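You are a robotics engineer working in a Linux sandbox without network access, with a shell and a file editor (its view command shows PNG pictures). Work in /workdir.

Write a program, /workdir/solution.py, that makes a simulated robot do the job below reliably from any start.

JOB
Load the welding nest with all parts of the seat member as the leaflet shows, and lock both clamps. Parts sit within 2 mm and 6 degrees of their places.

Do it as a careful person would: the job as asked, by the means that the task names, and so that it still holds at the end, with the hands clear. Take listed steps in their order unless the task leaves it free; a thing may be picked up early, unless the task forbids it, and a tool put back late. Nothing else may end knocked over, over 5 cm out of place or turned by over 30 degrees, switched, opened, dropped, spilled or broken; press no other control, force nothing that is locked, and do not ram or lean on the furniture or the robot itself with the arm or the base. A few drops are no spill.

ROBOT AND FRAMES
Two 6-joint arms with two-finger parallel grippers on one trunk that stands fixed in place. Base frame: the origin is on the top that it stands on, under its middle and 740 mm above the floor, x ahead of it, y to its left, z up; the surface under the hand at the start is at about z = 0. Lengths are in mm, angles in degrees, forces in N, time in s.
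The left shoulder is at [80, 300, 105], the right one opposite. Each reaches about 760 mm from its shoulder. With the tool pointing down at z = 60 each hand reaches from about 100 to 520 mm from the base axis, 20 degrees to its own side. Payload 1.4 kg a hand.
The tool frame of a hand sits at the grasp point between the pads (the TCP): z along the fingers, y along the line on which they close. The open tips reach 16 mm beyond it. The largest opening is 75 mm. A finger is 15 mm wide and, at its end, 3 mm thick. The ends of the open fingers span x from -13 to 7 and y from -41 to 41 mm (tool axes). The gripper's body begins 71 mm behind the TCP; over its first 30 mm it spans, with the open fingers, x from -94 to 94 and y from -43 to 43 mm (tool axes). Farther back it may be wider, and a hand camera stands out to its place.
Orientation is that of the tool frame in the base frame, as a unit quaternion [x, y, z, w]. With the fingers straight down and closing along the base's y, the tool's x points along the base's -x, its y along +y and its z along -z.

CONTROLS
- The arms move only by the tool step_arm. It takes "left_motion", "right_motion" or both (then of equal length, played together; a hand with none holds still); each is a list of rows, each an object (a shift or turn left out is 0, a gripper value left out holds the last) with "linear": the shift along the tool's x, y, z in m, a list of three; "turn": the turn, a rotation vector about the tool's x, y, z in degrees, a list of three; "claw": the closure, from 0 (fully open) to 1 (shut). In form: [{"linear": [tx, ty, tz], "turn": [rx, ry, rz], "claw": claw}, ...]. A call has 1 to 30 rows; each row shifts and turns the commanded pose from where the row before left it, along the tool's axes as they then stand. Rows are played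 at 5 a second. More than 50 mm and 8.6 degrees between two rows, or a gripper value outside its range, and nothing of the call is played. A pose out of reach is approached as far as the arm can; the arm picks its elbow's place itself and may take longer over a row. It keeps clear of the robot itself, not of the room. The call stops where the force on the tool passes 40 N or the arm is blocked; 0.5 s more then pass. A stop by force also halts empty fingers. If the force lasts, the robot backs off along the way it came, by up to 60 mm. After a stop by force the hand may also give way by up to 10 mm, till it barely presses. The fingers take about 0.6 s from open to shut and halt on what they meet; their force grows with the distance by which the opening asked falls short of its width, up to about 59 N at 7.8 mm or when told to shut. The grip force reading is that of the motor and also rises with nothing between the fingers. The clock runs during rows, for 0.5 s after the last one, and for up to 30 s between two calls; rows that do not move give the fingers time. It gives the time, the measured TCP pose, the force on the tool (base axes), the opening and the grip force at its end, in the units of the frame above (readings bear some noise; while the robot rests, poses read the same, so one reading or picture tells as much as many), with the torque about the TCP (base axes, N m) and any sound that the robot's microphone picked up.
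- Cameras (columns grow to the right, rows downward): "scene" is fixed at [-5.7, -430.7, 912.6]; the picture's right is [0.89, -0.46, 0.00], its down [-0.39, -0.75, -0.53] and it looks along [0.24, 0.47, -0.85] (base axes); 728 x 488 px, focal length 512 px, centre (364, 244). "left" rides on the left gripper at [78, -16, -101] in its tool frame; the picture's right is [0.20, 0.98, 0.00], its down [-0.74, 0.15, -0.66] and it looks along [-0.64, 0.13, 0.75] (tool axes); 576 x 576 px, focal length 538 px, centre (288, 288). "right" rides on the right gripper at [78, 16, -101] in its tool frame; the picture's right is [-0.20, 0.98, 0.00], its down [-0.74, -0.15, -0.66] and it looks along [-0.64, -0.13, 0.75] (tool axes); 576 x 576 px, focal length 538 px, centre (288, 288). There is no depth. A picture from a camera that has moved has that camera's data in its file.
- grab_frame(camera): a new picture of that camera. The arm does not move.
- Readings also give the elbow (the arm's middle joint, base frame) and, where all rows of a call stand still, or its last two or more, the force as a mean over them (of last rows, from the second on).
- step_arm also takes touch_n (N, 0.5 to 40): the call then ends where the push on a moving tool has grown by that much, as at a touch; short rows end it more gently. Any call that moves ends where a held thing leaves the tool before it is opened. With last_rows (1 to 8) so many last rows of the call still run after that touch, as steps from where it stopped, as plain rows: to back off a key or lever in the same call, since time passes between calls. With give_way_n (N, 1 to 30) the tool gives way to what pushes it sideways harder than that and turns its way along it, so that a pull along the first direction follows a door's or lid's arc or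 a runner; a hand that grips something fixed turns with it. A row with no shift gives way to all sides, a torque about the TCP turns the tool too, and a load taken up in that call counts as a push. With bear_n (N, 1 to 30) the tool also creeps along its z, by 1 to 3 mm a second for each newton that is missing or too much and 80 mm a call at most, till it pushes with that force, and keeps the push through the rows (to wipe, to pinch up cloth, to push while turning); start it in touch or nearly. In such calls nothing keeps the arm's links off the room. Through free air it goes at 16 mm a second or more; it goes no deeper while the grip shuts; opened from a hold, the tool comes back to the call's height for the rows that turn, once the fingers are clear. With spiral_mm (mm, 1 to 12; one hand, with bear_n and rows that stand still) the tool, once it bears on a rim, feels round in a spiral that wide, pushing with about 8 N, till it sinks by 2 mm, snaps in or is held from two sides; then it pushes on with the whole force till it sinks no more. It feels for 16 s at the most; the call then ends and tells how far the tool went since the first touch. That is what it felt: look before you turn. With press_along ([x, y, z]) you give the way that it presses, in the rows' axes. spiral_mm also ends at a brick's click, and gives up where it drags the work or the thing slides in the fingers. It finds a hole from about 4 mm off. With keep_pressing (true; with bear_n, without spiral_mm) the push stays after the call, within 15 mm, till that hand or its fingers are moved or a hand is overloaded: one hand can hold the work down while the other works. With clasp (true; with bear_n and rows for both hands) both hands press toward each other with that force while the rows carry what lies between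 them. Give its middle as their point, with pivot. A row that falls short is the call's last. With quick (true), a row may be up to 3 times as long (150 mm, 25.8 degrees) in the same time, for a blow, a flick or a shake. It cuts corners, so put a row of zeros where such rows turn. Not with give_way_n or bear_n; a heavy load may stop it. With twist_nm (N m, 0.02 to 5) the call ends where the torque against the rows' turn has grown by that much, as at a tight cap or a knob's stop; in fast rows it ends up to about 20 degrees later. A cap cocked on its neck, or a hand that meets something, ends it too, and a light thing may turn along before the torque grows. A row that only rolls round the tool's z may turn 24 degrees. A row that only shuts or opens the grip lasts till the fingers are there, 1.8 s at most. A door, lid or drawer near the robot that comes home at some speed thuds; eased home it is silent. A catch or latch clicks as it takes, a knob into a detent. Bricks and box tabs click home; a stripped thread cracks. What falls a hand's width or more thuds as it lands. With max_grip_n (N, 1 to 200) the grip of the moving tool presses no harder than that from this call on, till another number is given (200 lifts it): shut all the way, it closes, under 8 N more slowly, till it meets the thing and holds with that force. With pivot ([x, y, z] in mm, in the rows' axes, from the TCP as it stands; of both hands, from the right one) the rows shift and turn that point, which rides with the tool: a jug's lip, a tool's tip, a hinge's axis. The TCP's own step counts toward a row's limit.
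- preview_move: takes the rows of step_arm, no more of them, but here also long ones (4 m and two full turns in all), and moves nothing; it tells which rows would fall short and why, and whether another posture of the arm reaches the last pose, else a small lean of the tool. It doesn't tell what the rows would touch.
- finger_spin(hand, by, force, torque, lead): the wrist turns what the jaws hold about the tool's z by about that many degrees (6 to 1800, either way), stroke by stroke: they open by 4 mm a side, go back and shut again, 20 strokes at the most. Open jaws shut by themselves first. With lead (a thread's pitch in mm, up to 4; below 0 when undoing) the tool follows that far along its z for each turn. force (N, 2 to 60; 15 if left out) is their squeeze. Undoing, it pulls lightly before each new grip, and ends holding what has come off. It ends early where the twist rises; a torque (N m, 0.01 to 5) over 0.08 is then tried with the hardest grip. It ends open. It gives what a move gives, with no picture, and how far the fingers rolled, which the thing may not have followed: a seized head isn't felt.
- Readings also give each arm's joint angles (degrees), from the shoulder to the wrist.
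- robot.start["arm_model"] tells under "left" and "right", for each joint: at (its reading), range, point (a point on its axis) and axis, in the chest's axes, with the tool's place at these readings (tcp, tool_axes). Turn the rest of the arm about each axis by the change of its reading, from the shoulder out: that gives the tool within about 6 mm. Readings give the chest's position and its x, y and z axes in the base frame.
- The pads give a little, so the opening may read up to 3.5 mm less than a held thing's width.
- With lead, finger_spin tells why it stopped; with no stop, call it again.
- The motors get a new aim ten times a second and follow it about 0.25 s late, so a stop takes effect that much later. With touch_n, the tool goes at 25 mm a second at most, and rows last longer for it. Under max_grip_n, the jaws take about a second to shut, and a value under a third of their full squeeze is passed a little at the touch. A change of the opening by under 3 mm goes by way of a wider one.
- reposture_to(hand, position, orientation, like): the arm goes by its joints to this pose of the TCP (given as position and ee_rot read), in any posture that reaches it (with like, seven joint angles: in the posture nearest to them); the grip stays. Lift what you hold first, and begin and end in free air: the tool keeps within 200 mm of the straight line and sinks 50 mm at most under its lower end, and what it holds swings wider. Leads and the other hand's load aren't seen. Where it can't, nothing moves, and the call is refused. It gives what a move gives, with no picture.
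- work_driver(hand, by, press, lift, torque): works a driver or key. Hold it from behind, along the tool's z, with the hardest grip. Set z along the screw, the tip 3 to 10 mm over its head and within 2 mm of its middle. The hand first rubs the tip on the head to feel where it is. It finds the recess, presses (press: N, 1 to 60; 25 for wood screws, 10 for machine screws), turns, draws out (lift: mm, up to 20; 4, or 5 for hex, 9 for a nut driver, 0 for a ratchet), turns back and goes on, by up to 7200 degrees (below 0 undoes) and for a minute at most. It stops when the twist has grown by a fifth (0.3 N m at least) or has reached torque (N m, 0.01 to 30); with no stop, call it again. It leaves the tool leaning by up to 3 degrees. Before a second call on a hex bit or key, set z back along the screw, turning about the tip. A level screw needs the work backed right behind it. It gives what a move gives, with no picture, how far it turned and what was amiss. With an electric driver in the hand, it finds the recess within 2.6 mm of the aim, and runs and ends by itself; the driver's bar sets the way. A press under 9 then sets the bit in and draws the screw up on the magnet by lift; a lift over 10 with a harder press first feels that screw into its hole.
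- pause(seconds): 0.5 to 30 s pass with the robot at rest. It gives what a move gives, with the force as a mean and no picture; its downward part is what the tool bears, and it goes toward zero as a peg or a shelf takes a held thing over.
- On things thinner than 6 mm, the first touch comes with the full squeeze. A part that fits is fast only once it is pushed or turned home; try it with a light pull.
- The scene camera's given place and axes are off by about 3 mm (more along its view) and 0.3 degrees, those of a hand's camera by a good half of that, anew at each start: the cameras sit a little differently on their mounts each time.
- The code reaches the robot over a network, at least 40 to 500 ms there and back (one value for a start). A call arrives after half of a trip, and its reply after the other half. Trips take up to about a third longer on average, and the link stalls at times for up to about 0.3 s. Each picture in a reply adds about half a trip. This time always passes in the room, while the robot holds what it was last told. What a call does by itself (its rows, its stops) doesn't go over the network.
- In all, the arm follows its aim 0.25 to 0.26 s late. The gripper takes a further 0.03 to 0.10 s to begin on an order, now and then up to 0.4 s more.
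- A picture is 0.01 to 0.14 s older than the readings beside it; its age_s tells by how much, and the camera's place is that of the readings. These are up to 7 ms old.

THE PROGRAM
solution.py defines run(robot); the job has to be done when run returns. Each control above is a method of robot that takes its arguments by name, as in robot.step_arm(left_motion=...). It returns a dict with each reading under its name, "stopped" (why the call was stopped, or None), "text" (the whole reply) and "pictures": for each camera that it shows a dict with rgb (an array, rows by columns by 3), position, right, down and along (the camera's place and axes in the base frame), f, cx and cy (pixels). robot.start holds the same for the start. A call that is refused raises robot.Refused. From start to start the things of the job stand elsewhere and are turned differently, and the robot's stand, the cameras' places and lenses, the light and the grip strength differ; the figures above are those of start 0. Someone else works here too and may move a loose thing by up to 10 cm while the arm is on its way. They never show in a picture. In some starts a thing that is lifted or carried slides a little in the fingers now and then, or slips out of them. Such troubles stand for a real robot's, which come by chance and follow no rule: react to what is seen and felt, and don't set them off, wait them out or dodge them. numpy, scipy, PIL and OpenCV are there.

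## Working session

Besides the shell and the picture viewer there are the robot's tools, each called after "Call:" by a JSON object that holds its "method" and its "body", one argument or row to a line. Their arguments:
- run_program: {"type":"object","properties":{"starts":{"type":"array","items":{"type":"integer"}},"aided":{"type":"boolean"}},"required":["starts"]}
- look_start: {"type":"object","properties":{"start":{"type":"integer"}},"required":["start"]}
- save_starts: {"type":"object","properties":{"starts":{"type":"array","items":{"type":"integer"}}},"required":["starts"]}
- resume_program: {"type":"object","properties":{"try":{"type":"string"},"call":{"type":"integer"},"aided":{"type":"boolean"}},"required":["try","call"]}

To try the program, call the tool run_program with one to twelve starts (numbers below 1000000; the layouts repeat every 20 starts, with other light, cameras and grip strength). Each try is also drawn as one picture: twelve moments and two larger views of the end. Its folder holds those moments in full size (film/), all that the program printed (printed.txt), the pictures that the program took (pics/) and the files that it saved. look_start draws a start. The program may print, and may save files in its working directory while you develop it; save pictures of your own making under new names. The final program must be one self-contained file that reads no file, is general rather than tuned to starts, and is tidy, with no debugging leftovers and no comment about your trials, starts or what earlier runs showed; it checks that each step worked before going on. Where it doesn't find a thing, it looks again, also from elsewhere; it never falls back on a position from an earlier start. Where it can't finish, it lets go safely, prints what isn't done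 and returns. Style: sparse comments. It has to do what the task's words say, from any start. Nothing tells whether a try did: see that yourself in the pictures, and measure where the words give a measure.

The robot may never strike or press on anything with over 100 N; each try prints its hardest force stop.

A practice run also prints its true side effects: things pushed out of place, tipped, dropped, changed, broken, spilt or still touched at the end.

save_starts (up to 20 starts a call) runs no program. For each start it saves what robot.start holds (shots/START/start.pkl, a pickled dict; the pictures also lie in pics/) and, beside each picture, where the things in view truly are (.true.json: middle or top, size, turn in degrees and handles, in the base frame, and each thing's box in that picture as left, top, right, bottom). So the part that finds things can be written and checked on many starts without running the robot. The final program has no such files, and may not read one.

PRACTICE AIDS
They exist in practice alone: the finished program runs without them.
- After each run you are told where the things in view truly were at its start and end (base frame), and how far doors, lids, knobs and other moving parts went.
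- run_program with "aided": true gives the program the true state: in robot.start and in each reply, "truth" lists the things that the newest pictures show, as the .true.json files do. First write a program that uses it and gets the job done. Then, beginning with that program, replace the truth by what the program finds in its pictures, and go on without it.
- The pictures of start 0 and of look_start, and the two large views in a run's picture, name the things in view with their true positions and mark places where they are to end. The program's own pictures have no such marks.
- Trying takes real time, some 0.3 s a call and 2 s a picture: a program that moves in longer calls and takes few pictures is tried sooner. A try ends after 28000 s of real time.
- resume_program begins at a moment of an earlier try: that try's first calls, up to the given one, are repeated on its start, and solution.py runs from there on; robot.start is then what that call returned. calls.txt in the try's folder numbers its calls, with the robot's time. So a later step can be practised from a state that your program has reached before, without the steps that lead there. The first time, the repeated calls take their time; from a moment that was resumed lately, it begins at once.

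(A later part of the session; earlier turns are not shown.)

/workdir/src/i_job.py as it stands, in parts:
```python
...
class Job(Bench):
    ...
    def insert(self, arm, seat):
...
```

```bash
cd /workdir && cat src/i_job.py
```

```text
# ---------------------------------------------------------------- handling parts

class Grasp:
    """A tool pose in a part's frame, good at each of the turns. Only a square grasp is meant for loading."""

    def __init__(self, pose, width, cost, headroom, turns=(np.eye(4),), square=False):
        self.pose, self.width, self.cost, self.headroom = pose, width, cost, headroom
        self.turns, self.square = turns, square
        self.opening, self.least = min(75, width + 22), max(0.3, width * 0.65)


def finger_tips(T, width):
    return apply(T, [(x, s * width / 2, z) for x, z in ((7, 16), (-7, 16), (-13, 9), (-31, -14)) for s in (-1, 1)])


@functools.lru_cache(None)
def grasps(kind):
    """The ways to take an upright part."""
    turns = {BRACKET: (0, 90, 180, 270), NUT: (0, 15, 30, 45)}.get(kind, (0,))
    rolls = (0, 7, -7, 14, -14, 22, -22)[:{NUT: 3, TUBE: 5}.get(kind)]
    pitches = (0, 8, -8, 16, -16, 24, -24, 32, -32, 38, -38, 44, -44)
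    places = {STIFFENER: (0, 25, -25), CHANNEL: (0, 30, -30, 60, -60), PRESSING: (0, 25, -25, 50, -50)}.get(kind, (0,))
    shallows = (0, 9) if kind is TUBE else (0,)
    found = []
    for turn, roll, pitch, along, shallow in itertools.product(turns, rolls, pitches, places, shallows):
        skew = turn % kind.period % 180
        width = kind.width if not skew else 2 if kind is BRACKET else 22
        cost = (pitch / 13) ** 2 + abs(roll) / (1 if kind is NUT else 2) + 6 * bool(skew) + abs(along) / 5 + shallow / 2
        T = shift(along, 0, shallow) @ frame(rz(turn) @ rx(roll) @ ry(-pitch) @ DOWN, kind.hold)
        floor = max(2, kind.tips + shallow - width * math.sin(math.radians(abs(roll))))
        T = back(T, (finger_tips(T, width)[:, 2].min() - floor) / T[2, 2])
        headroom = (floor - kind.body.high[2] - 8) / T[2, 2]
        found.append(Grasp(T, width, cost, headroom, kind.turns, not (skew or roll or along or shallow)))
    return sorted(found, key=lambda grasp: grasp.cost)


def stances(kind, tool, width):
    """Poses in which a part held so can be let go on the table, each with its price, the cheapest first."""
    found, hand = [], make_hand(width + 12, 0)
    for top, regrasps, most in kind.rests:
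        R = rot(swivel(top, UP))
        lean = swivel(R @ tool[:3, 2], -UP)
        for tilt in np.linspace(0, min(most, norm(lean)), 2 + most // 10)[:None if norm(lean) > 35 else 1]:
            if norm(lean) - tilt < 75:
                pose = kind.grounded(rot(tilt * unit(lean)) @ R)
                fall = max(0, 1.5 - lowest(hand, pose @ tool))
                if fall < 3:
                    price = 70 * regrasps + tilt / 2 + 4 * fall + max(0, norm(lean) - tilt - 40) / 3
                    found.append((price, up(pose, fall)))
    return sorted(found, key=lambda stance: stance[0])


@functools.lru_cache(None)
def pinches(kind, top, height):
    """The ways to take a tumbled part that has this direction up and its origin at this height."""
    found, pose = [], frame(rot(swivel(top, UP)), (0, 0, height))
    cloud = apply(pose, kind.body.cloud)
    pitches = (0, 12, -12, 24, -24, 32, -32, 38, -38, 44, -44)
    for (hold, axis, width), side, pitch, depth in itertools.product(kind.pinches, (1, -1), pitches, (10, 4)):
        y = side * pose[:3, :3] @ axis
        if abs(y[2]) > (0.55 if kind is TUBE else 0.75):
            continue
        x = unit(np.cross(UP, y))
        T = back(frame(np.c_[x, y, np.cross(x, y)] @ ry(pitch), apply(pose, hold)), 16 - depth)
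        short = max(0, (finger_tips(T, width + 12)[:, 2].min() - 1.5) / T[2, 2])
        T = back(T, short)
        if depth - short < 1.5 or make_hand(width + 12, 0).distance(apply(inv(T), cloud)).min() < 2:
            continue
        for price, _ in stances(kind, inv(pose) @ T, width)[:1]:
            leverage = kind.mass * norm(apply(pose, hold)[:2] - apply(pose, kind.middle)[:2])
            headroom = min(55, (finger_tips(T, width)[:, 2].min() - cloud[:, 2].max() - 8) / T[2, 2])
            cost = price + (pitch / 13) ** 2 + 25 * abs(y[2]) + 10 - depth + short + leverage
            found.append(Grasp(inv(pose) @ T, width, cost, headroom))
    return found


class Job(Bench):
    def table_effort(self, room, T, grasp):
        """The effort of working on the table with the tool at T, and how far to open the fingers for it."""
        options, shunned = [], 40 * self.failed(T)
        for opening in (grasp.opening, grasp.width + 12):
            hand = make_hand(opening, room.arm.sign, grasp.width)
            effort = room.effort([T, back(T, grasp.headroom)], back(T, 65), hand)
            options.append((effort + shunned + 3 * len(options), opening))
            if effort < 8:
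                break
        return least(options)

    def take(self, room, pose, grasp):
        """The least effort of a grasp over its turns, and that turn."""
        return least((self.table_effort(room, pose @ turn @ grasp.pose, grasp)[0], turn) for turn in grasp.turns)

    def give(self, room, kind, seat, tool):
        """The least effort of loading a part held so, and its pose in the nest.

        A tube's tilt is hard to see from above or from the side, and a long part hides the nest from a low camera."""
        def effort(T):
            hand = make_hand(kind.width + 6, room.arm.sign)
            return room.effort([T, up(T, kind.rise + 5)], up(T, PIN_TOP + 22 - seat[2, 3]), hand)

        slant = norm(swivel((tool @ MOUNTS[room.arm.side])[:3, 2], -UP))
        blind = 130 * (kind is TUBE and not 21 < slant < 72) + 40 * (kind in (PRESSING, BRACKET) and slant > 68)
        return least((blind + effort(self.nest.pose() @ seat @ turn @ tool), seat @ turn) for turn in kind.turns)

    def gives(self, kind, seat):
        """The least effort of loading a part, and by how much it is harder with each arm and square grasp."""
        efforts = {}
        for room in (self.room(arm) for arm in self.arms):
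            for grasp in grasps(kind):
                if grasp.square:
                    efforts[room.arm, grasp] = self.give(room, kind, seat, grasp.pose)[0] / 2 + grasp.cost
        easiest = min(efforts.values())
        if math.isinf(easiest):
            raise Trouble(f'the place of the {kind.name} is out of reach')
        return easiest, {way: effort - easiest for way, effort in efforts.items()}

    def plan(self, part, pose, gives, detour=30, limit=math.inf):
        """The effort, arm, grasp and turn with which to pick up a part, for the nest or else for a stop."""
        best, rooms = (limit, None, None, None), {arm: self.room(arm, part) for arm in self.arms}
        if upright(pose):
            ways = [(min(gives.get((arm, grasp), math.inf), detour + grasp.cost), arm, grasp)
                    for arm in self.arms for grasp in grasps(part.kind)]
        else:
            choice = pinches(part.kind, tuple(pose[2, :3].round(2)), round(pose[2, 3], 1))
            cheapest = min((grasp.cost for grasp in choice), default=0)
            ways = [(grasp.cost - cheapest, arm, grasp) for arm in self.arms for grasp in choice]
        for cost, arm, grasp in sorted(ways, key=lambda way: way[0]):
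            if cost + 1 >= best[0]:
                break
            effort, turn = self.take(rooms[arm], pose, grasp)
            best = least([best, (cost + effort, arm, grasp, turn)])
        return best

    def choose_stop(self, arm, gives):
        """Where and how to put the held part down so that it comes nearer to being loaded."""
        part, room, best = arm.held, self.room(arm), (math.inf, None)
        kind, tool, loader = part.kind, inv(part.local()), min(gives, key=gives.get, default=[arm])[0]
        for price, stance in stances(kind, tool, arm.grasp.width):
            if price + 20 > best[0]:
                break
            grasp = Grasp(stance @ tool, arm.grasp.width, 0, arm.grasp.headroom, kind.turns)
            for count, (risk, pose) in enumerate(self.free_places(part, arm, loader)):
                effort, turn = self.take(room, pose, grasp)
                if price + effort + risk < best[0]:
                    stop = pose @ turn @ stance
                    onward = self.plan(part, kind.resting(stop)[0], gives, math.inf, 200)[0] if gives else 0
                    best = least([best, (price + effort + risk + onward, stop)])
                if best[0] < price + 8 + count or count > 80:
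                    break
        if best[1] is None:
            raise Trouble(f'no room to put the {kind.name} down')
        return best[1]

    def free_places(self, part, first, second):
        """Poses on the table with the risk that it is not bare there, the handiest for both arms first."""
        cloud = self.room(first, part).cloud
        cloud = cloud[cloud[:, 2] < 200]
        grid = np.array(list(itertools.product(range(100, 520, 20), range(-660, 661, 20))), float)
        gaps = cKDTree(cloud[:, :2]).query(grid)[0]
        tall = cKDTree(cloud[cloud[:, 2] > 50, :2]).query(grid)[0]
        risks = cv2.blur(np.where(self.area, 200.0 * (self.doubt > 0), 2000), (30, 30))
        cost = sum(((norm(grid - arm.base[:2], 1) - 300) / 60) ** 2 for arm in (first, second))
        cost += 250 / (gaps + 1) + 400 / (tall + 1) + norm(grid - part.pose()[:2, 3], 1) / 300
        cost += value_at(risks, grid, 2000) / 10
        tried = []
        for x, y in grid[np.argsort(cost)][:500]:
            for yaw in range(0, part.kind.period, 30):
                pose = frame(rz(yaw), (x, y, 0))
                flat = apply(inv(pose), cloud * (1, 1, 0) + (0, 0, 5))
                fresh = all(norm(np.subtract((x, y, 2 * yaw), old)) > 55 for old in tried)
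                if fresh and part.kind.hull.distance(flat).min() > 18:
                    tried.append((x, y, 2 * yaw))
                    yield value_at(risks, apply(pose, part.kind.core), 2000).mean(), pose

    def sight(self, arm, part):
        view = self.look(arm.side)
        self.see_nest(view)
        count, share = self.in_sight(view, part)
        if count > 25:
            score = self.observe(view, part, part.kind.faint).score
            part.score = score if share > 0.6 or count > 120 else max(score, part.score)
        if part.score < part.kind.faint:
            self.forget(part)
            raise Trouble(f'the {part.kind.name} is not where it was')

    def fetch(self, kind, gives):
        """Pick up the handiest loose part of a kind."""
        self.search(lambda: not any(map(self.short_of, self.fallen or KINDS)), 8)
        if kind in self.fallen and self.short_of(kind):
            self.rummage(kind)
        if not self.loose(kind):
            self.doubt, self.phantoms = self.doubt + 0.1 * self.odds, []
            self.fallen.setdefault(kind, self.backdrop)
            self.search(lambda: self.loose(kind), 25)
        if not self.loose(kind):
            raise Trouble(f'no {kind.name} is to be found')
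        best = (math.inf, None)
        raised = [part for part in self.loose(kind) if part.raised()]
        for part in raised or sorted(self.loose(kind), key=lambda part: -part.score)[:len(kind.seats)]:
            best = least([best, (*self.plan(part, part.pose(), gives, limit=best[0]), part)])
        if best[1] is None:
            self.forget(part)
            raise Trouble(f'the {kind.name} cannot be grasped')
        self.go_for(*best)

    def go_for(self, planned, arm, grasp, turn, part):
        """Go to a part and pick it up, unless a closer look calls for another plan."""
        self.align(arm)
        expected = part.pose()
        effort, opening = self.table_effort(self.room(arm, part), expected @ turn @ grasp.pose, grasp)
        if effort > 15 and not part.inspected:
            self.inspect(arm, part)
            return
        self.park(self.other(arm))
        self.travel(arm, arm.joints_near(back(expected @ turn @ grasp.pose, 65)), opening)
        arm.open_to(opening)
        if not part.inspected:
            part.distrust()
        self.review(self.look(arm.side))
        if part not in self.parts or norm(gap(expected, part.pose())) > 30:
            raise Trouble(f'the {part.kind.name} is not where it was')
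        effort, opening = self.table_effort(self.room(arm, part), part.pose() @ turn @ grasp.pose, grasp)
        if effort < planned + 15:
            part.inspected = False
            self.failures.append(part.pose() @ turn @ grasp.pose)
            self.pick(arm, part, turn, grasp, opening)
            self.failures.pop()

    def pick(self, arm, part, turn, grasp, opening):
        kind = part.kind

        def goal(distance):
            return back(part.pose() @ turn @ grasp.pose, distance)

        def settle(distance, tolerance, limit):
            if arm.settle(goal(distance), tolerance) > limit + stretch(arm.q) / 6:
                raise Trouble(f'the way to the {kind.name} is blocked')

        arm.open_to(opening)
        for distance, tolerance in ((grasp.headroom, 2.5), (3, 1.5)):
            arm.move(goal(distance), 15)
            settle(distance, tolerance, 6)
            self.sight(arm, part)
        settle(0, *(0.8, 3) if kind is NUT else (1.2, 4.5))
        self.doubt_levers(arm, 15)
        local, raised = inv(arm.pose()) @ part.pose() @ turn, part.raised()
        local = shift(0, -apply(local @ grasp.pose, (0, 0, 0))[1], 0) @ local
        if not grasp.square:
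            arm.shut(7)
        arm.shut()
        if not max(0.3, grasp.width - 6) < arm.width < grasp.width + (3 if grasp.square else 12):
            arm.open_to(opening)
            self.fallen[kind] = self.backdrop
            raise Trouble(f'the fingers missed the {kind.name}')
        part.put(local, [1.5, 0.7, 1.5, 1, 2.5, 2] if grasp.square else [3, 3, 3, 8, 8, 10], arm)
        arm.held, arm.load, arm.grasp, arm.tried = part, kind.mass, grasp, None
        if raised:
            arm.move(up(arm.pose(), max(20, PIN_TOP + 15 - part.cloud()[:, 2].min())), 8)
        else:
            arm.follow(self.room(arm).way_out(), 17)
        self.observe(self.look(arm.side), part)
        self.look('scene')

    def check_hold(self, arm):
        """Measure how the part lies in the fingers, in which it may have slid; False if it is not seen."""
        part, view = arm.held, self.look(arm.side)
        local, others = part.local(), self.bodies(part)
        self.see_nest(view)
        fit = locate(view, part.body, part.pose(), IN_HAND, others)
        for scale in (1, 2):
            slides = scale * np.diag([6 + part.kind.reach / 6, 0, 6, 0, 12, 0])
            ways = np.array([100 * gap(local, nudge(np.eye(4), slide / 100) @ local) for slide in slides])
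            wide = ways.T @ ways + np.diag(IN_HAND ** 2) * scale ** 4
            far = locate(view, part.body, part.pose(), wide, others, tries=5000 * scale ** 2, keep=5)
            slide = gap(part.pose(), far.pose)
            merit = far.score * min(1, far.count / (fit.count + 1)) ** 0.5
            merit -= 0.015 * slide @ np.linalg.solve(wide, slide)
            if far.score > 0.52 and merit > fit.score + 0.03:
                fit, local = far, inv(arm.pose()) @ far.pose
            if fit.score > 0.47:
                if part.kind.apart(part.local(), local) > 5 + part.kind.reach / 20:
                    print(f'The {part.kind.name} has slid in the fingers.')
                part.put(local, IN_HAND, arm)
                self.observe(view, part, 0.4, start=fit.pose)
                return True
        return False

    def let_go(self, arm, width, seat=None):
        part, pose = arm.held, arm.held.pose()
        arm.held, arm.load = None, 0.0
        part.seat, part.sure = seat, False
        if seat is None:
            pose, tilt = part.kind.resting(pose)
            part.put(pose, on_table(3, 3) * (1 + tilt / 30))
        else:
            part.put(seat, PLAY, self.nest)
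        self.dress_nest()
        arm.open_to(width)

    def set_down(self, arm, pose):
        part = arm.held
        self.travel(arm, arm.joints_near(up(back(pose @ inv(part.local()), 35), 25)))
        seen = self.check_hold(arm)
        T = pose @ inv(part.local())
        arm.move(up(T, 8), 15)
        arm.settle(up(T, 6), 2.5, apply(part.local(), part.kind.hull.points))
        arm.move(up(T, -1), 5)
        self.let_go(arm, self.table_effort(self.room(arm), T, arm.grasp)[1])
        if not seen:
            self.forget(part)
        arm.move(back(T, 65))

    def insert(self, arm, seat):
        part = arm.held
        kind = part.kind

        def goal(height):
            shy = np.interp(height - kind.rise, (8, 16), (0, -3))
            return self.nest.pose() @ shift(shy, 0, height) @ seat @ inv(part.local())

        def holes():
            return apply(part.local(), kind.holes)

        def heights():
            return (apply(inv(self.nest.pose() @ seat) @ part.pose(), kind.holes) - kind.holes)[:, 2]

        def bottom():
            """The stiffener is let go before the fingers can wedge between the channel's walls."""
            tips = apply(inv(part.local()), make_hand(kind.width, arm.sign).points)[:, 2].min()
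            return max(0, 20 - tips) if kind is STIFFENER else 0

        def check():
            seen = self.check_hold(arm)
            if not seen or bottom() > 12 or any(arm.joints(goal(level), 0.5) is None for level in (0, kind.rise)):
                raise Trouble(f'the {kind.name} lies awkwardly in the fingers')

        self.travel(arm, arm.joints_near(goal(PIN_TOP + 22 - seat[2, 3])))
        check()
        for _ in range(4):
            arm.follow([arm.joints_near(goal(kind.rise + above)) for above in (18, 9)], 12)
            arm.settle(goal(kind.rise + 7), 2.0, holes())
            check()
            arm.settle(goal(kind.rise + 4), 0.9, holes(), 10)
            level = kind.rise + 4
            while bottom() + 1 < heights().mean() < level + 8 and level > bottom() - 5:
                level -= 4 if level > kind.rise - 12 else np.clip(level - bottom(), 3, 10)
                arm.move(goal(level), 8)
            self.check_hold(arm)
            if np.abs(heights()).max() < bottom() + 4.5:
                return
            arm.move(up(arm.pose(), kind.rise + 6 - heights().min()), 12)
        raise Trouble(f'the {kind.name} does not go onto the pins')

    def leave_nest(self, arm, height):
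        """Rise with the hand leaning away from the clamps' pads."""
        tips = frame(self.nest.pose()[:3, :3], apply(arm.pose(), (0, 0, 8)))
        path = [tips @ frame(ry(-4), (x, 0, z)) for x, z in ((-1, 14), (-3, 28), (-10, height))]
        arm.follow([arm.joints_near(T @ inv(tips) @ arm.pose()) for T in path], 12)

    def check_seat(self, part, *views):
        """See that a loaded part sits in its place. If not, it counts as loose again."""
        seat, askew = part.seat, Fit(None, 0.6)
        for view in itertools.chain(views, self.views_of(self.aligned or self.arms, part.cloud())):
            self.dress_nest(part)
            self.see_nest(view)
            part.put(seat, PLAY, self.nest)
            if self.in_sight(view, part)[0] > 20:
                seen = self.observe(view, part).score > 0.5
                part.sure = seen and part.kind.apart(seat, part.local()) < 3.5 + part.kind.reach / 50
                if not part.sure:
                    above = up(part.pose(), 10)
                    fit = locate(view, part.body, above, (4, 4, 12, 6, 6, 6), self.bodies(part), tries=8000)
                    askew = max(askew, fit, key=lambda fit: fit.score)
            self.dress_nest()
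            if part.sure:
                return
        part.seat = None
        self.fallen[part.kind] = self.backdrop
        self.dress_nest()
        if askew.pose is None:
            self.forget(part)
        else:
            part.put(askew.pose, PLAY)
        raise Trouble(f'the {part.kind.name} does not sit in its place')

    def deliver(self, arm, seat, easiest, gives):
        """Load the held part if it is well held for that, else put it down for another grasp."""
        part, kind = arm.held, arm.held.kind
        square = max(abs((part.local() @ turn)[1, 1]) for turn in kind.turns) > 0.985
        effort, target = self.give(self.room(arm), kind, seat, inv(part.local()))
        if not square or arm.tried is seat or self.ajar() or effort / 2 > easiest + 50:
            if (arm, arm.grasp) in gives:
                gives[arm, arm.grasp] += 10
            self.set_down(arm, self.choose_stop(arm, gives))
            return
        arm.tried = seat
        self.insert(arm, target)
        self.let_go(arm, kind.width + 8, seat)
        self.leave_nest(arm, PIN_TOP + 15 - seat[2, 3])
        self.check_seat(part, self.look(arm.side))

    def ajar(self):
        return [clamp for clamp in self.clamps if clamp.angle < Clamp.OPEN]

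    def recover(self):
        """Get the hands clear after a step went wrong. A part lost over its place may have fallen into it."""
        for arm in self.arms:
            self.doubt_levers(arm, 70)
            with contextlib.suppress(Trouble):
                if arm.held:
                    arm.play([{}] * 5)
            with contextlib.suppress(Trouble):
                if arm.lost():
                    part = arm.held
                    over = arm.tried is not None and norm((self.nest.pose() @ arm.tried - part.pose())[:2, 3]) < 25
                    self.fallen[part.kind] = self.backdrop
                    self.let_go(arm, arm.width + 14, arm.tried if over else None)
                    if not over:
                        self.forget(part)
                if arm.adrift and (arm.held or arm.tried is not None):
                    arm.move(up(arm.pose(), 30), 10)
                elif arm.adrift or arm.pose()[2, 3] < 65:
                    arm.move(back(arm.pose(), 45), 15)

    def persist(self, step, done, tries):
        trouble = Trouble('too many tries')
        for _ in range(tries):
            try:
                step()
            except (Trouble, np.linalg.LinAlgError) as error:
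                print(f'Trying again: {error}.')
                trouble = Trouble(error)
                self.recover()
            if done():
                return
        raise trouble

    def load(self, kind, seat):
        easiest, gives = self.gives(kind, seat)

        def seated():
            return [part for part in self.parts if part.seat is seat]

        def step():
            self.check_levers()
            if self.holding():
                self.deliver(self.holding()[0], seat, easiest, gives)
            elif seated():
                self.check_seat(seated()[0])
            elif not self.ajar():
                self.fetch(kind, gives)
            elif self.ajar()[0].sure:
                self.turn_lever(self.ajar()[0], Clamp.OPEN)

        self.persist(step, lambda: any(part.sure for part in seated()), 36)

    def swing(self, clamp, point, width, goal, grip):
        """Take a lever at this point of it and turn it to the angle goal."""
        def tool(angle, pitch):
            return self.nest.pose() @ frame(ry(-pitch) @ DOWN, apply(clamp.at(angle), point))

        def effort(room, angle, pitch):
            T = tool(angle, pitch)
            return room.effort([T], back(T, 50), make_hand(width + 20, room.arm.sign))

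        self.dress_nest(clamp)
        rooms = [self.room(arm) for arm in self.arms]
        self.dress_nest()
        pitches, sweep = range(-16, 49, 8), clamp.angle - goal
        efforts = {room: [[effort(room, angle, p) for p in pitches] for angle in (clamp.angle, goal)] for room in rooms}
        tilt = np.clip(sweep, -24, 24)
        cost, arm, first, last = least((a + b + abs(q - p - tilt) / 4 + (p / 20) ** 2, room.arm, p, q)
                                       for room, (starts, ends) in efforts.items()
                                       for a, p in zip(starts, pitches) for b, q in zip(ends, pitches))
        if math.isinf(cost):
            raise Trouble(f'the {clamp.name} is out of reach')
        self.park(self.other(arm))
        self.travel(arm, arm.joints_near(back(tool(clamp.angle, first), 50)), width + 20)
        arm.open_to(width + 20)
        self.see_lever(self.look(arm.side), clamp)
        if abs(clamp.angle - goal - sweep) > 12:
            raise Trouble(f'the {clamp.name} has moved')
        clamp.sure = False
        for distance, tolerance in ((30, 3), (0, 2)):
            arm.move(back(tool(clamp.angle, first), distance), 15)
            arm.settle(back(tool(clamp.angle, first), distance), tolerance)
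        try:
            arm.shut(grip)
            if abs(arm.width - width) > 5:
                raise Trouble(f'the fingers missed the {clamp.name}')
            arc = np.linspace((clamp.angle, first), (goal, last), 2 + int(abs(sweep) / 3))[1:]
            arm.follow([arm.joints_near(tool(angle, pitch)) for angle, pitch in arc], 8)
            clamp.angle = np.clip(goal, Clamp.SHUT, Clamp.OPEN)
            self.dress_nest()
        finally:
            arm.open_to(width + 20)
            arm.move(back(arm.pose(), 50))
        self.see_lever(self.look(arm.side), clamp)

    def turn_lever(self, clamp, goal):
        """The handle can be reached only near the shut end, so the rest of the way goes by the clamp's arm."""
        if goal == Clamp.SHUT and clamp.angle < 45:
            self.swing(clamp, (0, 0, 78), 18, -12, 200)
        elif clamp.angle < 22:
            self.swing(clamp, (0, 0, 78), 18, 40, 200)
        else:
            self.swing(clamp, (-78, 0, 0), 11, 28 if goal == Clamp.SHUT else 104, 8)

    def lock(self):
        def unlocked():
            return [clamp for clamp in self.clamps if clamp.angle > 5]

        def step():
            self.check_levers()
            if unlocked():
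                self.turn_lever(unlocked()[0], Clamp.SHUT)
                for clamp in self.clamps:
                    clamp.sure &= bool(unlocked())

        self.persist(step, lambda: not unlocked() and all(clamp.sure for clamp in self.clamps), 16)

    def survey(self):
        for arm in self.arms:
            self.find_fingers(arm)
        self.review(self.look('scene'))
        for arm in self.arms:
            self.park(arm)
        self.search(lambda: self.nest.base is not None, 12)
        if self.nest.base is None:
            raise Trouble('the nest is not to be found')

    def work(self):
        self.survey()
        for kind in KINDS:
            for seat in kind.seats:
                self.load(kind, seat)
            self.fallen.clear()
        self.lock()

    def withdraw(self):
        """Put down what is held and get the hands clear."""
        for _, arm in itertools.product(range(3), self.arms):
            try:
                if arm.held:
                    self.set_down(arm, self.choose_stop(arm, {}))
                arm.open_to(max(arm.width, 30))
                self.park(arm)
            except Trouble:
                self.recover()

    def undone(self):
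        loaded = [part.kind for part in self.parts if part.sure]
        missing = [f'{len(kind.seats) - loaded.count(kind)} x {kind.name} not loaded'
                   for kind in KINDS if loaded.count(kind) < len(kind.seats)]
        return missing + [f'{clamp.name} not seen locked' for clamp in self.clamps if clamp.angle > 5 or not clamp.sure]


def run(robot):
    job = Job(robot)
    try:
        job.work()
        print('All parts are loaded and both clamps are locked.')
    except Trouble as trouble:
        print(f'Not finished, as {trouble}: {", ".join(job.undone())}.')
    job.withdraw()
```

```bash
cd /workdir && cat src/h_cell.py
```

```text
# ---------------------------------------------------------------- the bench

IN_HAND = np.array([1.2, 0.4, 1.8, 0.6, 2.5, 0.8])
PLAY = np.array([1.0, 1.0, 1.5, 0.7, 0.7, 1.5])


def upright(T):
    return T[2, 2] > 0.995


class Part(Thing):
    """A loose part's spread is in the table's axes, however it lies. An upright tube's spin is left alone."""

    def __init__(self, estimate, kind):
        super().__init__(estimate, kind.body, None, np.zeros(6))
        self.kind, self.seat, self.score, self.sure, self.inspected = kind, None, 0.0, False, False
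        self.lie, self.free = np.eye(4), np.ones(6)

    def put(self, pose, spread, parent=None):
        self.lie = np.eye(4) if parent else frame(pose[:3, :3]) @ shift(*np.negative(self.kind.middle))
        self.free[5] = self.kind is not TUBE or not upright(self.lie)
        super().put(pose @ inv(self.lie), self.free * spread, parent)

    def distrust(self):
        """It may have been moved, so it has to be seen again."""
        self.loosen(self.free * on_table(6, 4))
        self.score = 0.0

    def local(self):
        return super().local() @ self.lie

    def raised(self):
        return self.cloud()[:, 2].min() > 8

    def overlaps(self, kind, pose):
        between = inv(self.pose()) @ pose
        return min(self.kind.hull.distance(apply(between, kind.core)).min(),
                   kind.hull.distance(apply(inv(between), self.kind.core)).min()) < 0


class Clamp(Thing):
    OPEN, SHUT = 98, -3

    def __init__(self, nest, name, y, colour):
        self.name, self.y, self.angle, self.sure = name, y, self.OPEN, False
        super().__init__(nest.estimate, make_lever(colour), self.at(self.angle), np.zeros(6), nest)

    def at(self, angle):
        return frame(ry(angle), (72, self.y, 93))


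class Bench:
    """The arms, the cameras and what is known of the things. Doubt marks where unknown things may lie.

    Fallen holds the kinds of which a part may have tumbled, each with how the scene looked before."""

    LOOKOUTS = ((-7, 21, 85), (15, -4, 85), (38, -38, 85))
    WRISTS = ((0, 0), (-25, 0), (25, 0), (-20, -80), (20, 80))
    AIMS = ((55, 80, 105), (-30, 0, 30), (-80, -40, 0, 40, 80), (180, 260))

    def __init__(self, robot):
        self.robot, self.estimate = robot, Estimate()
        self.arms = [Arm(robot, side, self.estimate) for side in ('left', 'right')]
        self.cameras = {arm.side: Thing(self.estimate, None, MOUNTS[arm.side], np.zeros(6), arm) for arm in self.arms}
        self.cameras['scene'] = Thing(self.estimate, None, View(robot.start['pictures']['scene']).pose,
                                      [3, 3, 10, 0.3, 0.3, 0.3])
        self.nest, self.leaflet = (Thing(self.estimate, body, None, np.zeros(6)) for body in (NEST, LEAFLET))
        self.clamps = [Clamp(self.nest, 'red clamp', 54, RED), Clamp(self.nest, 'orange clamp', -54, ORANGE)]
        self.parts, self.phantoms, self.failures, self.aligned = [], [], [], []
        self.fallen, self.backdrop = {}, np.nan
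        reach = np.min([norm(GROUND[..., :2] - arm.base[:2], 2) for arm in self.arms], 0)
        self.odds = np.interp(reach, (80, 120, 560, 680), (0, 1, 1, 0)) * np.interp(GROUND[..., 0], (-20, 60), (0, 1))
        self.area, self.doubt = True, self.odds.copy()
        self.dress_nest()

    def dress_nest(self, without=None):
        """Model the nest with its levers and the parts that sit in it."""
        self.nest.body = NEST
        for clamp in self.clamps:
            if clamp is not without:
                self.nest.body = self.nest.body.joined(clamp.body, clamp.at(clamp.angle))
        for part in self.parts:
            if part.seat is not None and part is not without:
                self.nest.body = self.nest.body.joined(part.body, part.seat)

    def things(self, *without):
        apart = [part for part in self.parts if part.seat is None]
        return [thing for thing in [self.nest, self.leaflet, *apart] if thing.base is not None and thing not in without]

    def bodies(self, *without):
        return [(thing.body, thing.pose()) for thing in self.things(*without)]

    def loose(self, *kinds):
        return [part for part in self.parts if part.parent is None and part.kind in (kinds or KINDS)]

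    def room(self, arm, *without, now=False):
        other = self.other(arm)
        q = other.q if now else self.parking(other)
        clouds = [thing.cloud() for thing in self.things(arm.held, other.held, *without)]
        clouds += [capsule_cloud(a, b, radius + 8) for a, b, radius in [*TRUNK, other.column(), *other.links(q)]]
        clouds += [either.plate(8, 58) for either in self.arms]
        return Room(arm, [*clouds, apply(other.pose(q), make_hand(75, other.sign).cloud[::5])])

    def other(self, arm):
        return self.arms[arm is self.arms[0]]

    def holding(self):
        return [arm for arm in self.arms if arm.held]

    def failed(self, T):
        """How often a step went wrong that had about this tool pose for its goal."""
        return sum(norm(gap(failure, T)) < 22 for failure in self.failures)

    def parking(self, arm):
        return np.r_[arm.sign * 100, PARKED]

    def park(self, arm):
        if np.abs(arm.q - self.parking(arm)).max() > 6:
            self.travel(arm, self.parking(arm))

    def travel(self, arm, goal, opening=75):
        if goal is None:
            raise Trouble('out of reach')
        if arm.width > opening + 3:
            arm.open_to(opening)
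        arm.follow(self.room(arm, now=True).route(goal, arm.hand()), 28 if arm.held else 40)
        arm.anchor()

    def look(self, name):
        camera = self.cameras[name]
        view = View(self.robot.grab_frame(camera=name)['pictures'][name])
        if camera.parent:
            camera.parent.reckon(view.pose @ inv(MOUNTS[name]))
        view.camera, view.pose = camera, camera.pose()
        for a, b, radius in TRUNK:
            view.cover(capsule_cloud(a, b, radius + 10))
        for arm in self.arms:
            own = arm.side == name
            hand = make_fingers(round(arm.width)) if own else make_hand(round(arm.width), arm.sign)
            for solid in hand.solids:
                view.cover(apply(arm.pose(), solid.points), 5)
            if own:
                view.blind[500:] = True
            for a, b, radius in [] if own else arm.links():
                view.cover(capsule_cloud(a, b, radius + 8))
            view.cover(capsule_cloud(*arm.column()))
            view.cover(arm.plate())
        if not camera.parent:
            fine = details(view)
            self.backdrop = np.where(np.isnan(fine), self.backdrop, fine)
        return view

    def observe(self, view, thing, least=0.5, **search):
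        return self.estimate.observe(view, view.camera, thing, self.bodies(thing), least, **search)

    def find_fingers(self, arm):
        """Measure how the hand's camera sits on its mount."""
        view = View(self.robot.grab_frame(camera=arm.side)['pictures'][arm.side], MOUNTS[arm.side])
        view.blind[400:] = True
        fit = locate(view, make_fingers(round(arm.width)), np.eye(4), [1.5, 1.5, 1.5, 0.1, 0.1, 0.1])
        self.cameras[arm.side].base = inv(fit.pose) @ MOUNTS[arm.side]

    def in_sight(self, view, thing):
        outline = Outline(view, thing.body, thing.pose(), self.bodies(thing))
        return len(outline), len(outline) / outline.possible

    def gone(self, view, thing):
        fit = locate(view, thing.body, thing.pose(), on_table(6, 2), self.bodies(thing), tries=300)
        return fit.share > 0.5 and fit.score < 0.45

    def see_nest(self, view):
        return self.in_sight(view, self.nest)[0] > 60 and self.observe(view, self.nest, 0.42).score >= 0.42

    def admit(self, view, thing, fit):
        if fit.score > 0.55:
            thing.put(frame(rz(yaw_of(fit.pose)), fit.pose[:3, 3] * (1, 1, 0)), on_table(12, 3))
            self.observe(view, thing, 0.42, start=fit.pose)

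    def take_in(self, kind, pose, score, spread):
        part = Part(self.estimate, kind)
        propped = norm(gap(pose, kind.resting(pose)[0])) > 1
        part.put(pose, [spread, spread, 4, 6, 6, 6] if propped else on_table(spread, 3))
        part.score = score
        self.parts.append(part)
        return part

    def forget(self, part):
        self.parts.remove(part)
        self.doubt += self.area * 3 * np.exp(-(norm(GROUND - part.pose()[:3, 3] * (1, 1, 0), 2) / 120) ** 2)

    def check_parts(self, view, close):
        """Forget the loose parts that a view should show but does not. Gives the weights of those it shows."""
        seen = {}
        for part in sorted(self.loose(), key=lambda part: -part.kind.mass):
            count, share = self.in_sight(view, part)
            steep = norm(part.pose()[:3, 3] - view.pose[:3, 3]) < 2.3 * view.pose[2, 3]
            if (share > 0.35 or count > 120) and steep and (close or upright(part.pose()) and not part.raised()):
                faint = 0.5 if upright(part.pose()) else part.kind.faint
                fit = self.observe(view, part, faint)
                if fit.score > faint:
                    part.score, seen[part] = fit.score, fit.weight
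                elif share > 0.7 or count > 120:
                    self.forget(part)
                    self.phantoms += [part] * close
        return seen

    def review(self, view):
        """Check the things on the table against a view, and take in new ones."""
        close = view.camera.parent is not None
        if self.nest.base is None:
            self.admit(view, self.nest, Chart(view, []).nest(self.nest.body))
            if self.nest.base is None:
                return
            away = norm(GROUND - self.nest.pose()[:3, 3], 2)
            self.area = away < 620
            self.odds = self.odds * np.interp(away, (250, 620), (1.5, 0.2)) * self.area
            self.doubt = self.odds.copy()
        else:
            self.see_nest(view)
        if not close and (self.leaflet.base is None or self.gone(view, self.leaflet)):
            self.admit(view, self.leaflet, Chart(view, self.bodies(self.leaflet)).leaflet())
        seen = self.check_parts(view, close)
        chart = Chart(view, self.bodies(*self.loose()), self.area, self.fallen if close else ())
        for kind, fit in chart.parts():
            pose = kind.settled(fit.pose) if kind in chart.fallen else kind.resting(fit.pose)[0]
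            rivals = [p for p in self.loose() if p.kind.material == kind.material and (
                p.overlaps(kind, pose) or p in seen and chart.coincide((p.body, p.pose()), (kind.body, fit.pose)))]
            phantoms = [] if close else self.phantoms
            known = any(p.kind is kind and kind.apart(p.pose(), pose) < 12 for p in rivals + phantoms)
            better = all(fit.weight > 1.5 * seen[p] if p in seen else fit.score > p.score + 0.03 for p in rivals)
            if not known and better and (close or all(upright(p.pose()) for p in rivals)):
                before, self.parts = self.parts, [part for part in self.parts if part not in rivals]
                part = self.take_in(kind, pose, fit.score, 12)
                if self.observe(view, part, 0.42, start=fit.pose).score < 0.42:
                    self.parts = before
        self.doubt *= chart.materials != TABLE
        odd = cv2.blur(np.isin(chart.materials, (STEEL, YELLOW)).astype(np.float32), (41, 41))
        self.doubt += 4 * np.minimum(odd, 0.25) * self.doubt * (self.doubt < 2)

    def lookouts(self, arm, point):
        """Postures that overlook the table, and some that aim the open part of the hand's picture at a point."""
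        found = [np.hstack(q) for q in itertools.product(range(-135, 136, 15), self.LOOKOUTS, self.WRISTS)]
        x, y, _ = point - arm.base
        for *wrist, distance in itertools.product(*self.AIMS):
            R = chain((math.degrees(math.atan2(y, x)), 0, 0, *wrist))[0][:3, :3]
            ahead = apply(MOUNTS[arm.side], (0, -0.3 * distance, distance))
            found.append(arm.joints(frame(R, point - R @ ahead), 5, 0))
        return [q for q in found if q is not None]

    def best_lookout(self, arms, points, weights, middle, visited=()):
        """The arm and posture from which a hand's camera sees the most of these points, and which it sees."""
        options, fixed = [], self.bodies(*self.loose())
        view = View(self.robot.start['pictures']['left'])
        for arm, q in ((arm, q) for arm in arms for q in self.lookouts(arm, middle)):
            view.pose = arm.pose(q) @ MOUNTS[arm.side]
            pixels = view.project(points)
            seen = (np.abs(pixels - (288, 130)) < (255, 100)).all(1)
            seen |= (np.abs(pixels - 288) < (0 if arm.held else 110, 200)).all(1)
            seen[seen] = view.cast(pixels[seen], fixed)[0] > (points[seen] - view.pose[:3, 3]) @ view.pose[:3, 2] - 10
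            clear = seen * np.interp(norm(points - view.pose[:3, 3], 1) / view.pose[2, 3], (1.9, 2.2, 4), (1, 0.1, 0))
            options.append((clear @ weights, arm, q, clear))
        for gain, arm, q, clear in sorted(options, key=lambda option: -option[0]):
            hand = arm.hand() if arm.held else make_hand(75, arm.sign)
            fresh = all(norm(q - old) > 20 for old in visited) and not self.failed(arm.pose(q))
            if fresh and min(self.room(arm).clearance(q, hand)) > 30:
                return arm, q, clear
        raise Trouble('no place to look from')

    def look_from(self, arm, q):
        self.park(self.other(arm))
        self.failures.append(arm.pose(q))
        self.travel(arm, q)
        self.failures.pop()
        if not arm.held:
            arm.open_to(75)
        return self.look(arm.side)

    def views_of(self, arms, points, count=3):
        """Views of these points, each from a new place."""
        weights, visited = np.ones(len(points)), []
        for _ in range(count):
            arm, q, clear = self.best_lookout(arms, points, weights, np.average(points, 0, weights), visited)
            weights *= 1 - 0.7 * clear
            visited.append(q)
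            yield self.look_from(arm, q)

    def align(self, arm):
        """Before an arm's first work, learn its errors from views of the nest."""
        if arm not in self.aligned and any(map(self.see_nest, self.views_of([arm], self.nest.cloud()[::10]))):
            self.aligned.append(arm)

    def inspect(self, arm, part):
        """Measure a part from where it is in plain view, as it may be hidden from the hand that takes it."""
        part.distrust()
        for view in self.views_of([arm], part.cloud()):
            self.review(view)
            if part.score or part not in self.parts:
                break
        part.inspected = True

    def see_lever(self, view, clamp):
        """Measure how far a clamp is open. A surprising angle counts as sure only once it is seen again."""
        self.dress_nest(clamp)
        self.see_nest(view)
        for angle in sorted([clamp.angle, *range(5, 100, 15)], key=lambda angle: abs(angle - clamp.angle)):
            clamp.put(clamp.at(angle), [0.3, 0.3, 0.3, 0.1, 6, 0.1], self.nest)
            count, share = self.in_sight(view, clamp)
            if count > 25 and (share > 0.35 or angle == clamp.angle) and self.observe(view, clamp, 0.55).score >= 0.55:
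                angle = rotvec(clamp.local()[:3, :3])[1]
                clamp.sure = abs(angle - clamp.angle) < 25
                clamp.angle = Clamp.OPEN if angle > 92 else max(angle, Clamp.SHUT)
                break
        self.dress_nest()

    def check_levers(self):
        """Look at the levers that a hand may have moved."""
        doubtful = [clamp for clamp in self.clamps if not clamp.sure]
        if doubtful:
            points = [apply(self.nest.pose() @ c.at(angle), c.body.cloud[::20])
                      for c in doubtful for angle in (c.angle, 45)]
            for view in self.views_of(self.holding() or self.aligned or self.arms, np.vstack(points)):
                for clamp in doubtful:
                    self.see_lever(view, clamp)
                doubtful = [clamp for clamp in doubtful if not clamp.sure]
                if not doubtful:
                    break

    def doubt_levers(self, arm, within):
        for clamp in self.clamps:
            lever = apply(inv(arm.pose()) @ self.nest.pose() @ clamp.at(clamp.angle), clamp.body.cloud)
            clamp.sure &= arm.hand().distance(lever).min() > within

    def search(self, done, looks):
        """Look over the table, and then from wherever the most doubt can be cleared, until done."""
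        self.review(self.look('scene'))
        for count in range(looks):
            if done():
                break
            doubt = cv2.blur(self.doubt, (10, 10))[5::10, 5::10]
            points, weights = GROUND[5::10, 5::10][doubt > 0.05], doubt[doubt > 0.05]
            peak = GROUND.reshape(-1, 3)[cv2.blur(self.doubt, (40, 40)).argmax()]
            arm, q, clear = self.best_lookout(self.arms, points, weights, peak)
            if clear @ weights < 25 / looks:
                break
            if self.nest.base is not None:
                self.align(arm)
            left = np.ones_like(doubt)
            left[doubt > 0.05] -= 0.85 * clear
            self.doubt *= np.kron(left, np.ones((10, 10)))
            self.review(self.look_from(arm, q))
            if not done() and count % 3 == 0:
                self.review(self.look('scene'))

    def changes(self, before):
        """Where the scene has changed other than to bare table, the largest change first."""
        view = self.look('scene')
        changed = np.nan_to_num(np.abs(self.backdrop - before)).max(2) > 0.1
        covered = cv2.blur((self.doubt > 0).astype(np.float32), (11, 11))
        for cells in blobs(cv2.dilate(changed.view(np.uint8), np.ones((7, 7))), 9):
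            pixel = cells.mean(0)[None, ::-1]
            ray = view.rays(pixel)[0]
            depth = min(view.cast(pixel, self.bodies())[0][0], -view.pose[2, 3] / ray[2])
            point = view.pose[:3, 3] + ray * (depth - 12)
            if value_at(covered, point[None], 0)[0] > 0.15:
                yield point

    def short_of(self, kind):
        return sum(part.kind is kind for part in self.parts) < len(kind.seats)

    def rummage(self, kind):
        """Look closely for a part that fell onto or against something."""
        for arm in self.arms:
            self.park(arm)
        for point in list(self.changes(self.fallen[kind]))[:5]:
            alike = [part.pose() for part in self.parts if part.kind is kind]
            if self.short_of(kind) and all(kind.hull.distance(apply(inv(T), [point]))[0] > 10 for T in alike):
                views = []
                for view in self.views_of(self.arms, capsule_cloud(point, point, 10 + kind.reach / 2), 4):
                    self.review(view)
                    views.append(unexplained(view, self.bodies()))
                pose = scour(views, kind, point, self.bodies()) if self.short_of(kind) else None
                if pose is not None:
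                    self.take_in(kind, kind.settled(pose), 0.75, 3)
```

```bash
cd /workdir && cat dev/build.py; ls dev tmp | head -120
```

```text
import glob,sys
s='\n\n'.join(open(f).read() for f in sorted(glob.glob('/workdir/src/*.py')))
a=sys.argv[1:]
if 'final' not in a:
    s="import os\nos.environ['OPENBLAS_NUM_THREADS']='1'\n"+s+f"\nAIDED_SURVEY={'aided' in a}\nEXPERIMENT=None\n"+open('/workdir/dev/hooks.py').read()
    for x in a:
        if x.endswith('.py'): s+='\n'+open(x).read()
compile(s,'solution.py','exec');open('/workdir/solution.py','w').write(s);print(len(s.split('\n')),'lines')
dev:
__pycache__
an1.py
an2.py
ba0.py
build.py
cal1.py
cal2.py
chroma1.py
chroma2.py
clr.py
crop.py
data.py
det1.py
det2.py
det3.py
drift.py
dry.py
ed.py
ev.sh
ev2.sh
fake.py
fing.py
fing2.py
fing3.py
fing4.py
focal.py
fric.py
grip0.py
guard0.py
guard1.py
guard2.py
guard3.py
hooks.py
ident0.py
ident1.py
ident2.py
ident3.py
ins.py
kick1.py
kick2.py
kin.py
kin0.py
lev0.py
lev1.py
lib.py
look0.py
mast.py
mont.py
moved.py
mv.py
nestfit.py
nestfit2.py
nov0.py
partfit.py
pfit.py
plan0.py
plan1.py
plan2.py
plan3.py
plot.py
pm.py
right0.py
route0.py
route1.py
s.sh
sc1.py
score1.py
score2.py
score3.py
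servo1.py
servo2.py
servo3.py
show5.py
stuck.py
t1.py
t2.py
t3.py
t4.py
t5.py
t6.py
truth.py
x_clamp.py
x_drop.py
x_drop2.py
x_giveup.py
x_kick.py
x_prev.py
x_servo.py
x_stretch.py
zoom5.py

tmp:
a.txt
b.txt
cal1.pkl
det.pkl
e.py
g_room_old.py
guard.pkl
ident.pkl
levviews.pkl
log.pkl
m.jpg
m.png
m1.png
m2.png
mask_left.npy
mask_right.npy
mean_left.png
mean_right.png
nestP.pkl
nestposes.pkl
routesa.pkl
routesb.pkl
sc0.png
sc1.png
sc2.png
sc3.png
sc4.png
```

```bash
cd /workdir && python3 - <<'E'
import sys;sys.path.insert(0,'/workdir/dev');from ed import *
sub('i_job.py',"""            part.score = score if share > 0.6 or count > 120 else max(score, part.score)
""","""            telling = share > 0.6 or count > (60 if score < 0.25 else 120)
            part.score = score if telling else max(score, part.score)
""")
E
awk 'length>120' src/*.py; rm -rf tmp/src_v7; cp -r src tmp/src_v7; python3 dev/build.py final; head -30 solution.py; grep -n "open(\|pickle\|os\.\|truth" solution.py
```

```text
2205 lines
"""Load the seat member into the welding nest and lock both clamps.

Lengths are in mm and angles in degrees; poses are 4 x 4 matrices.
"""
import contextlib
import copy
import functools
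import itertools
import math

import cv2
import numpy as np
from scipy import ndimage
from scipy.linalg import block_diag
from scipy.sparse.csgraph import dijkstra
from scipy.spatial import ConvexHull, cKDTree
from scipy.spatial.transform import Rotation

cv2.setNumThreads(1)


# ---------------------------------------------------------------- geometry

def rx(a):
    c, s = math.cos(math.radians(a)), math.sin(math.radians(a))
    return np.array([[1, 0, 0], [0, c, -s], [0, s, c]])


def ry(a):
    c, s = math.cos(math.radians(a)), math.sin(math.radians(a))
```

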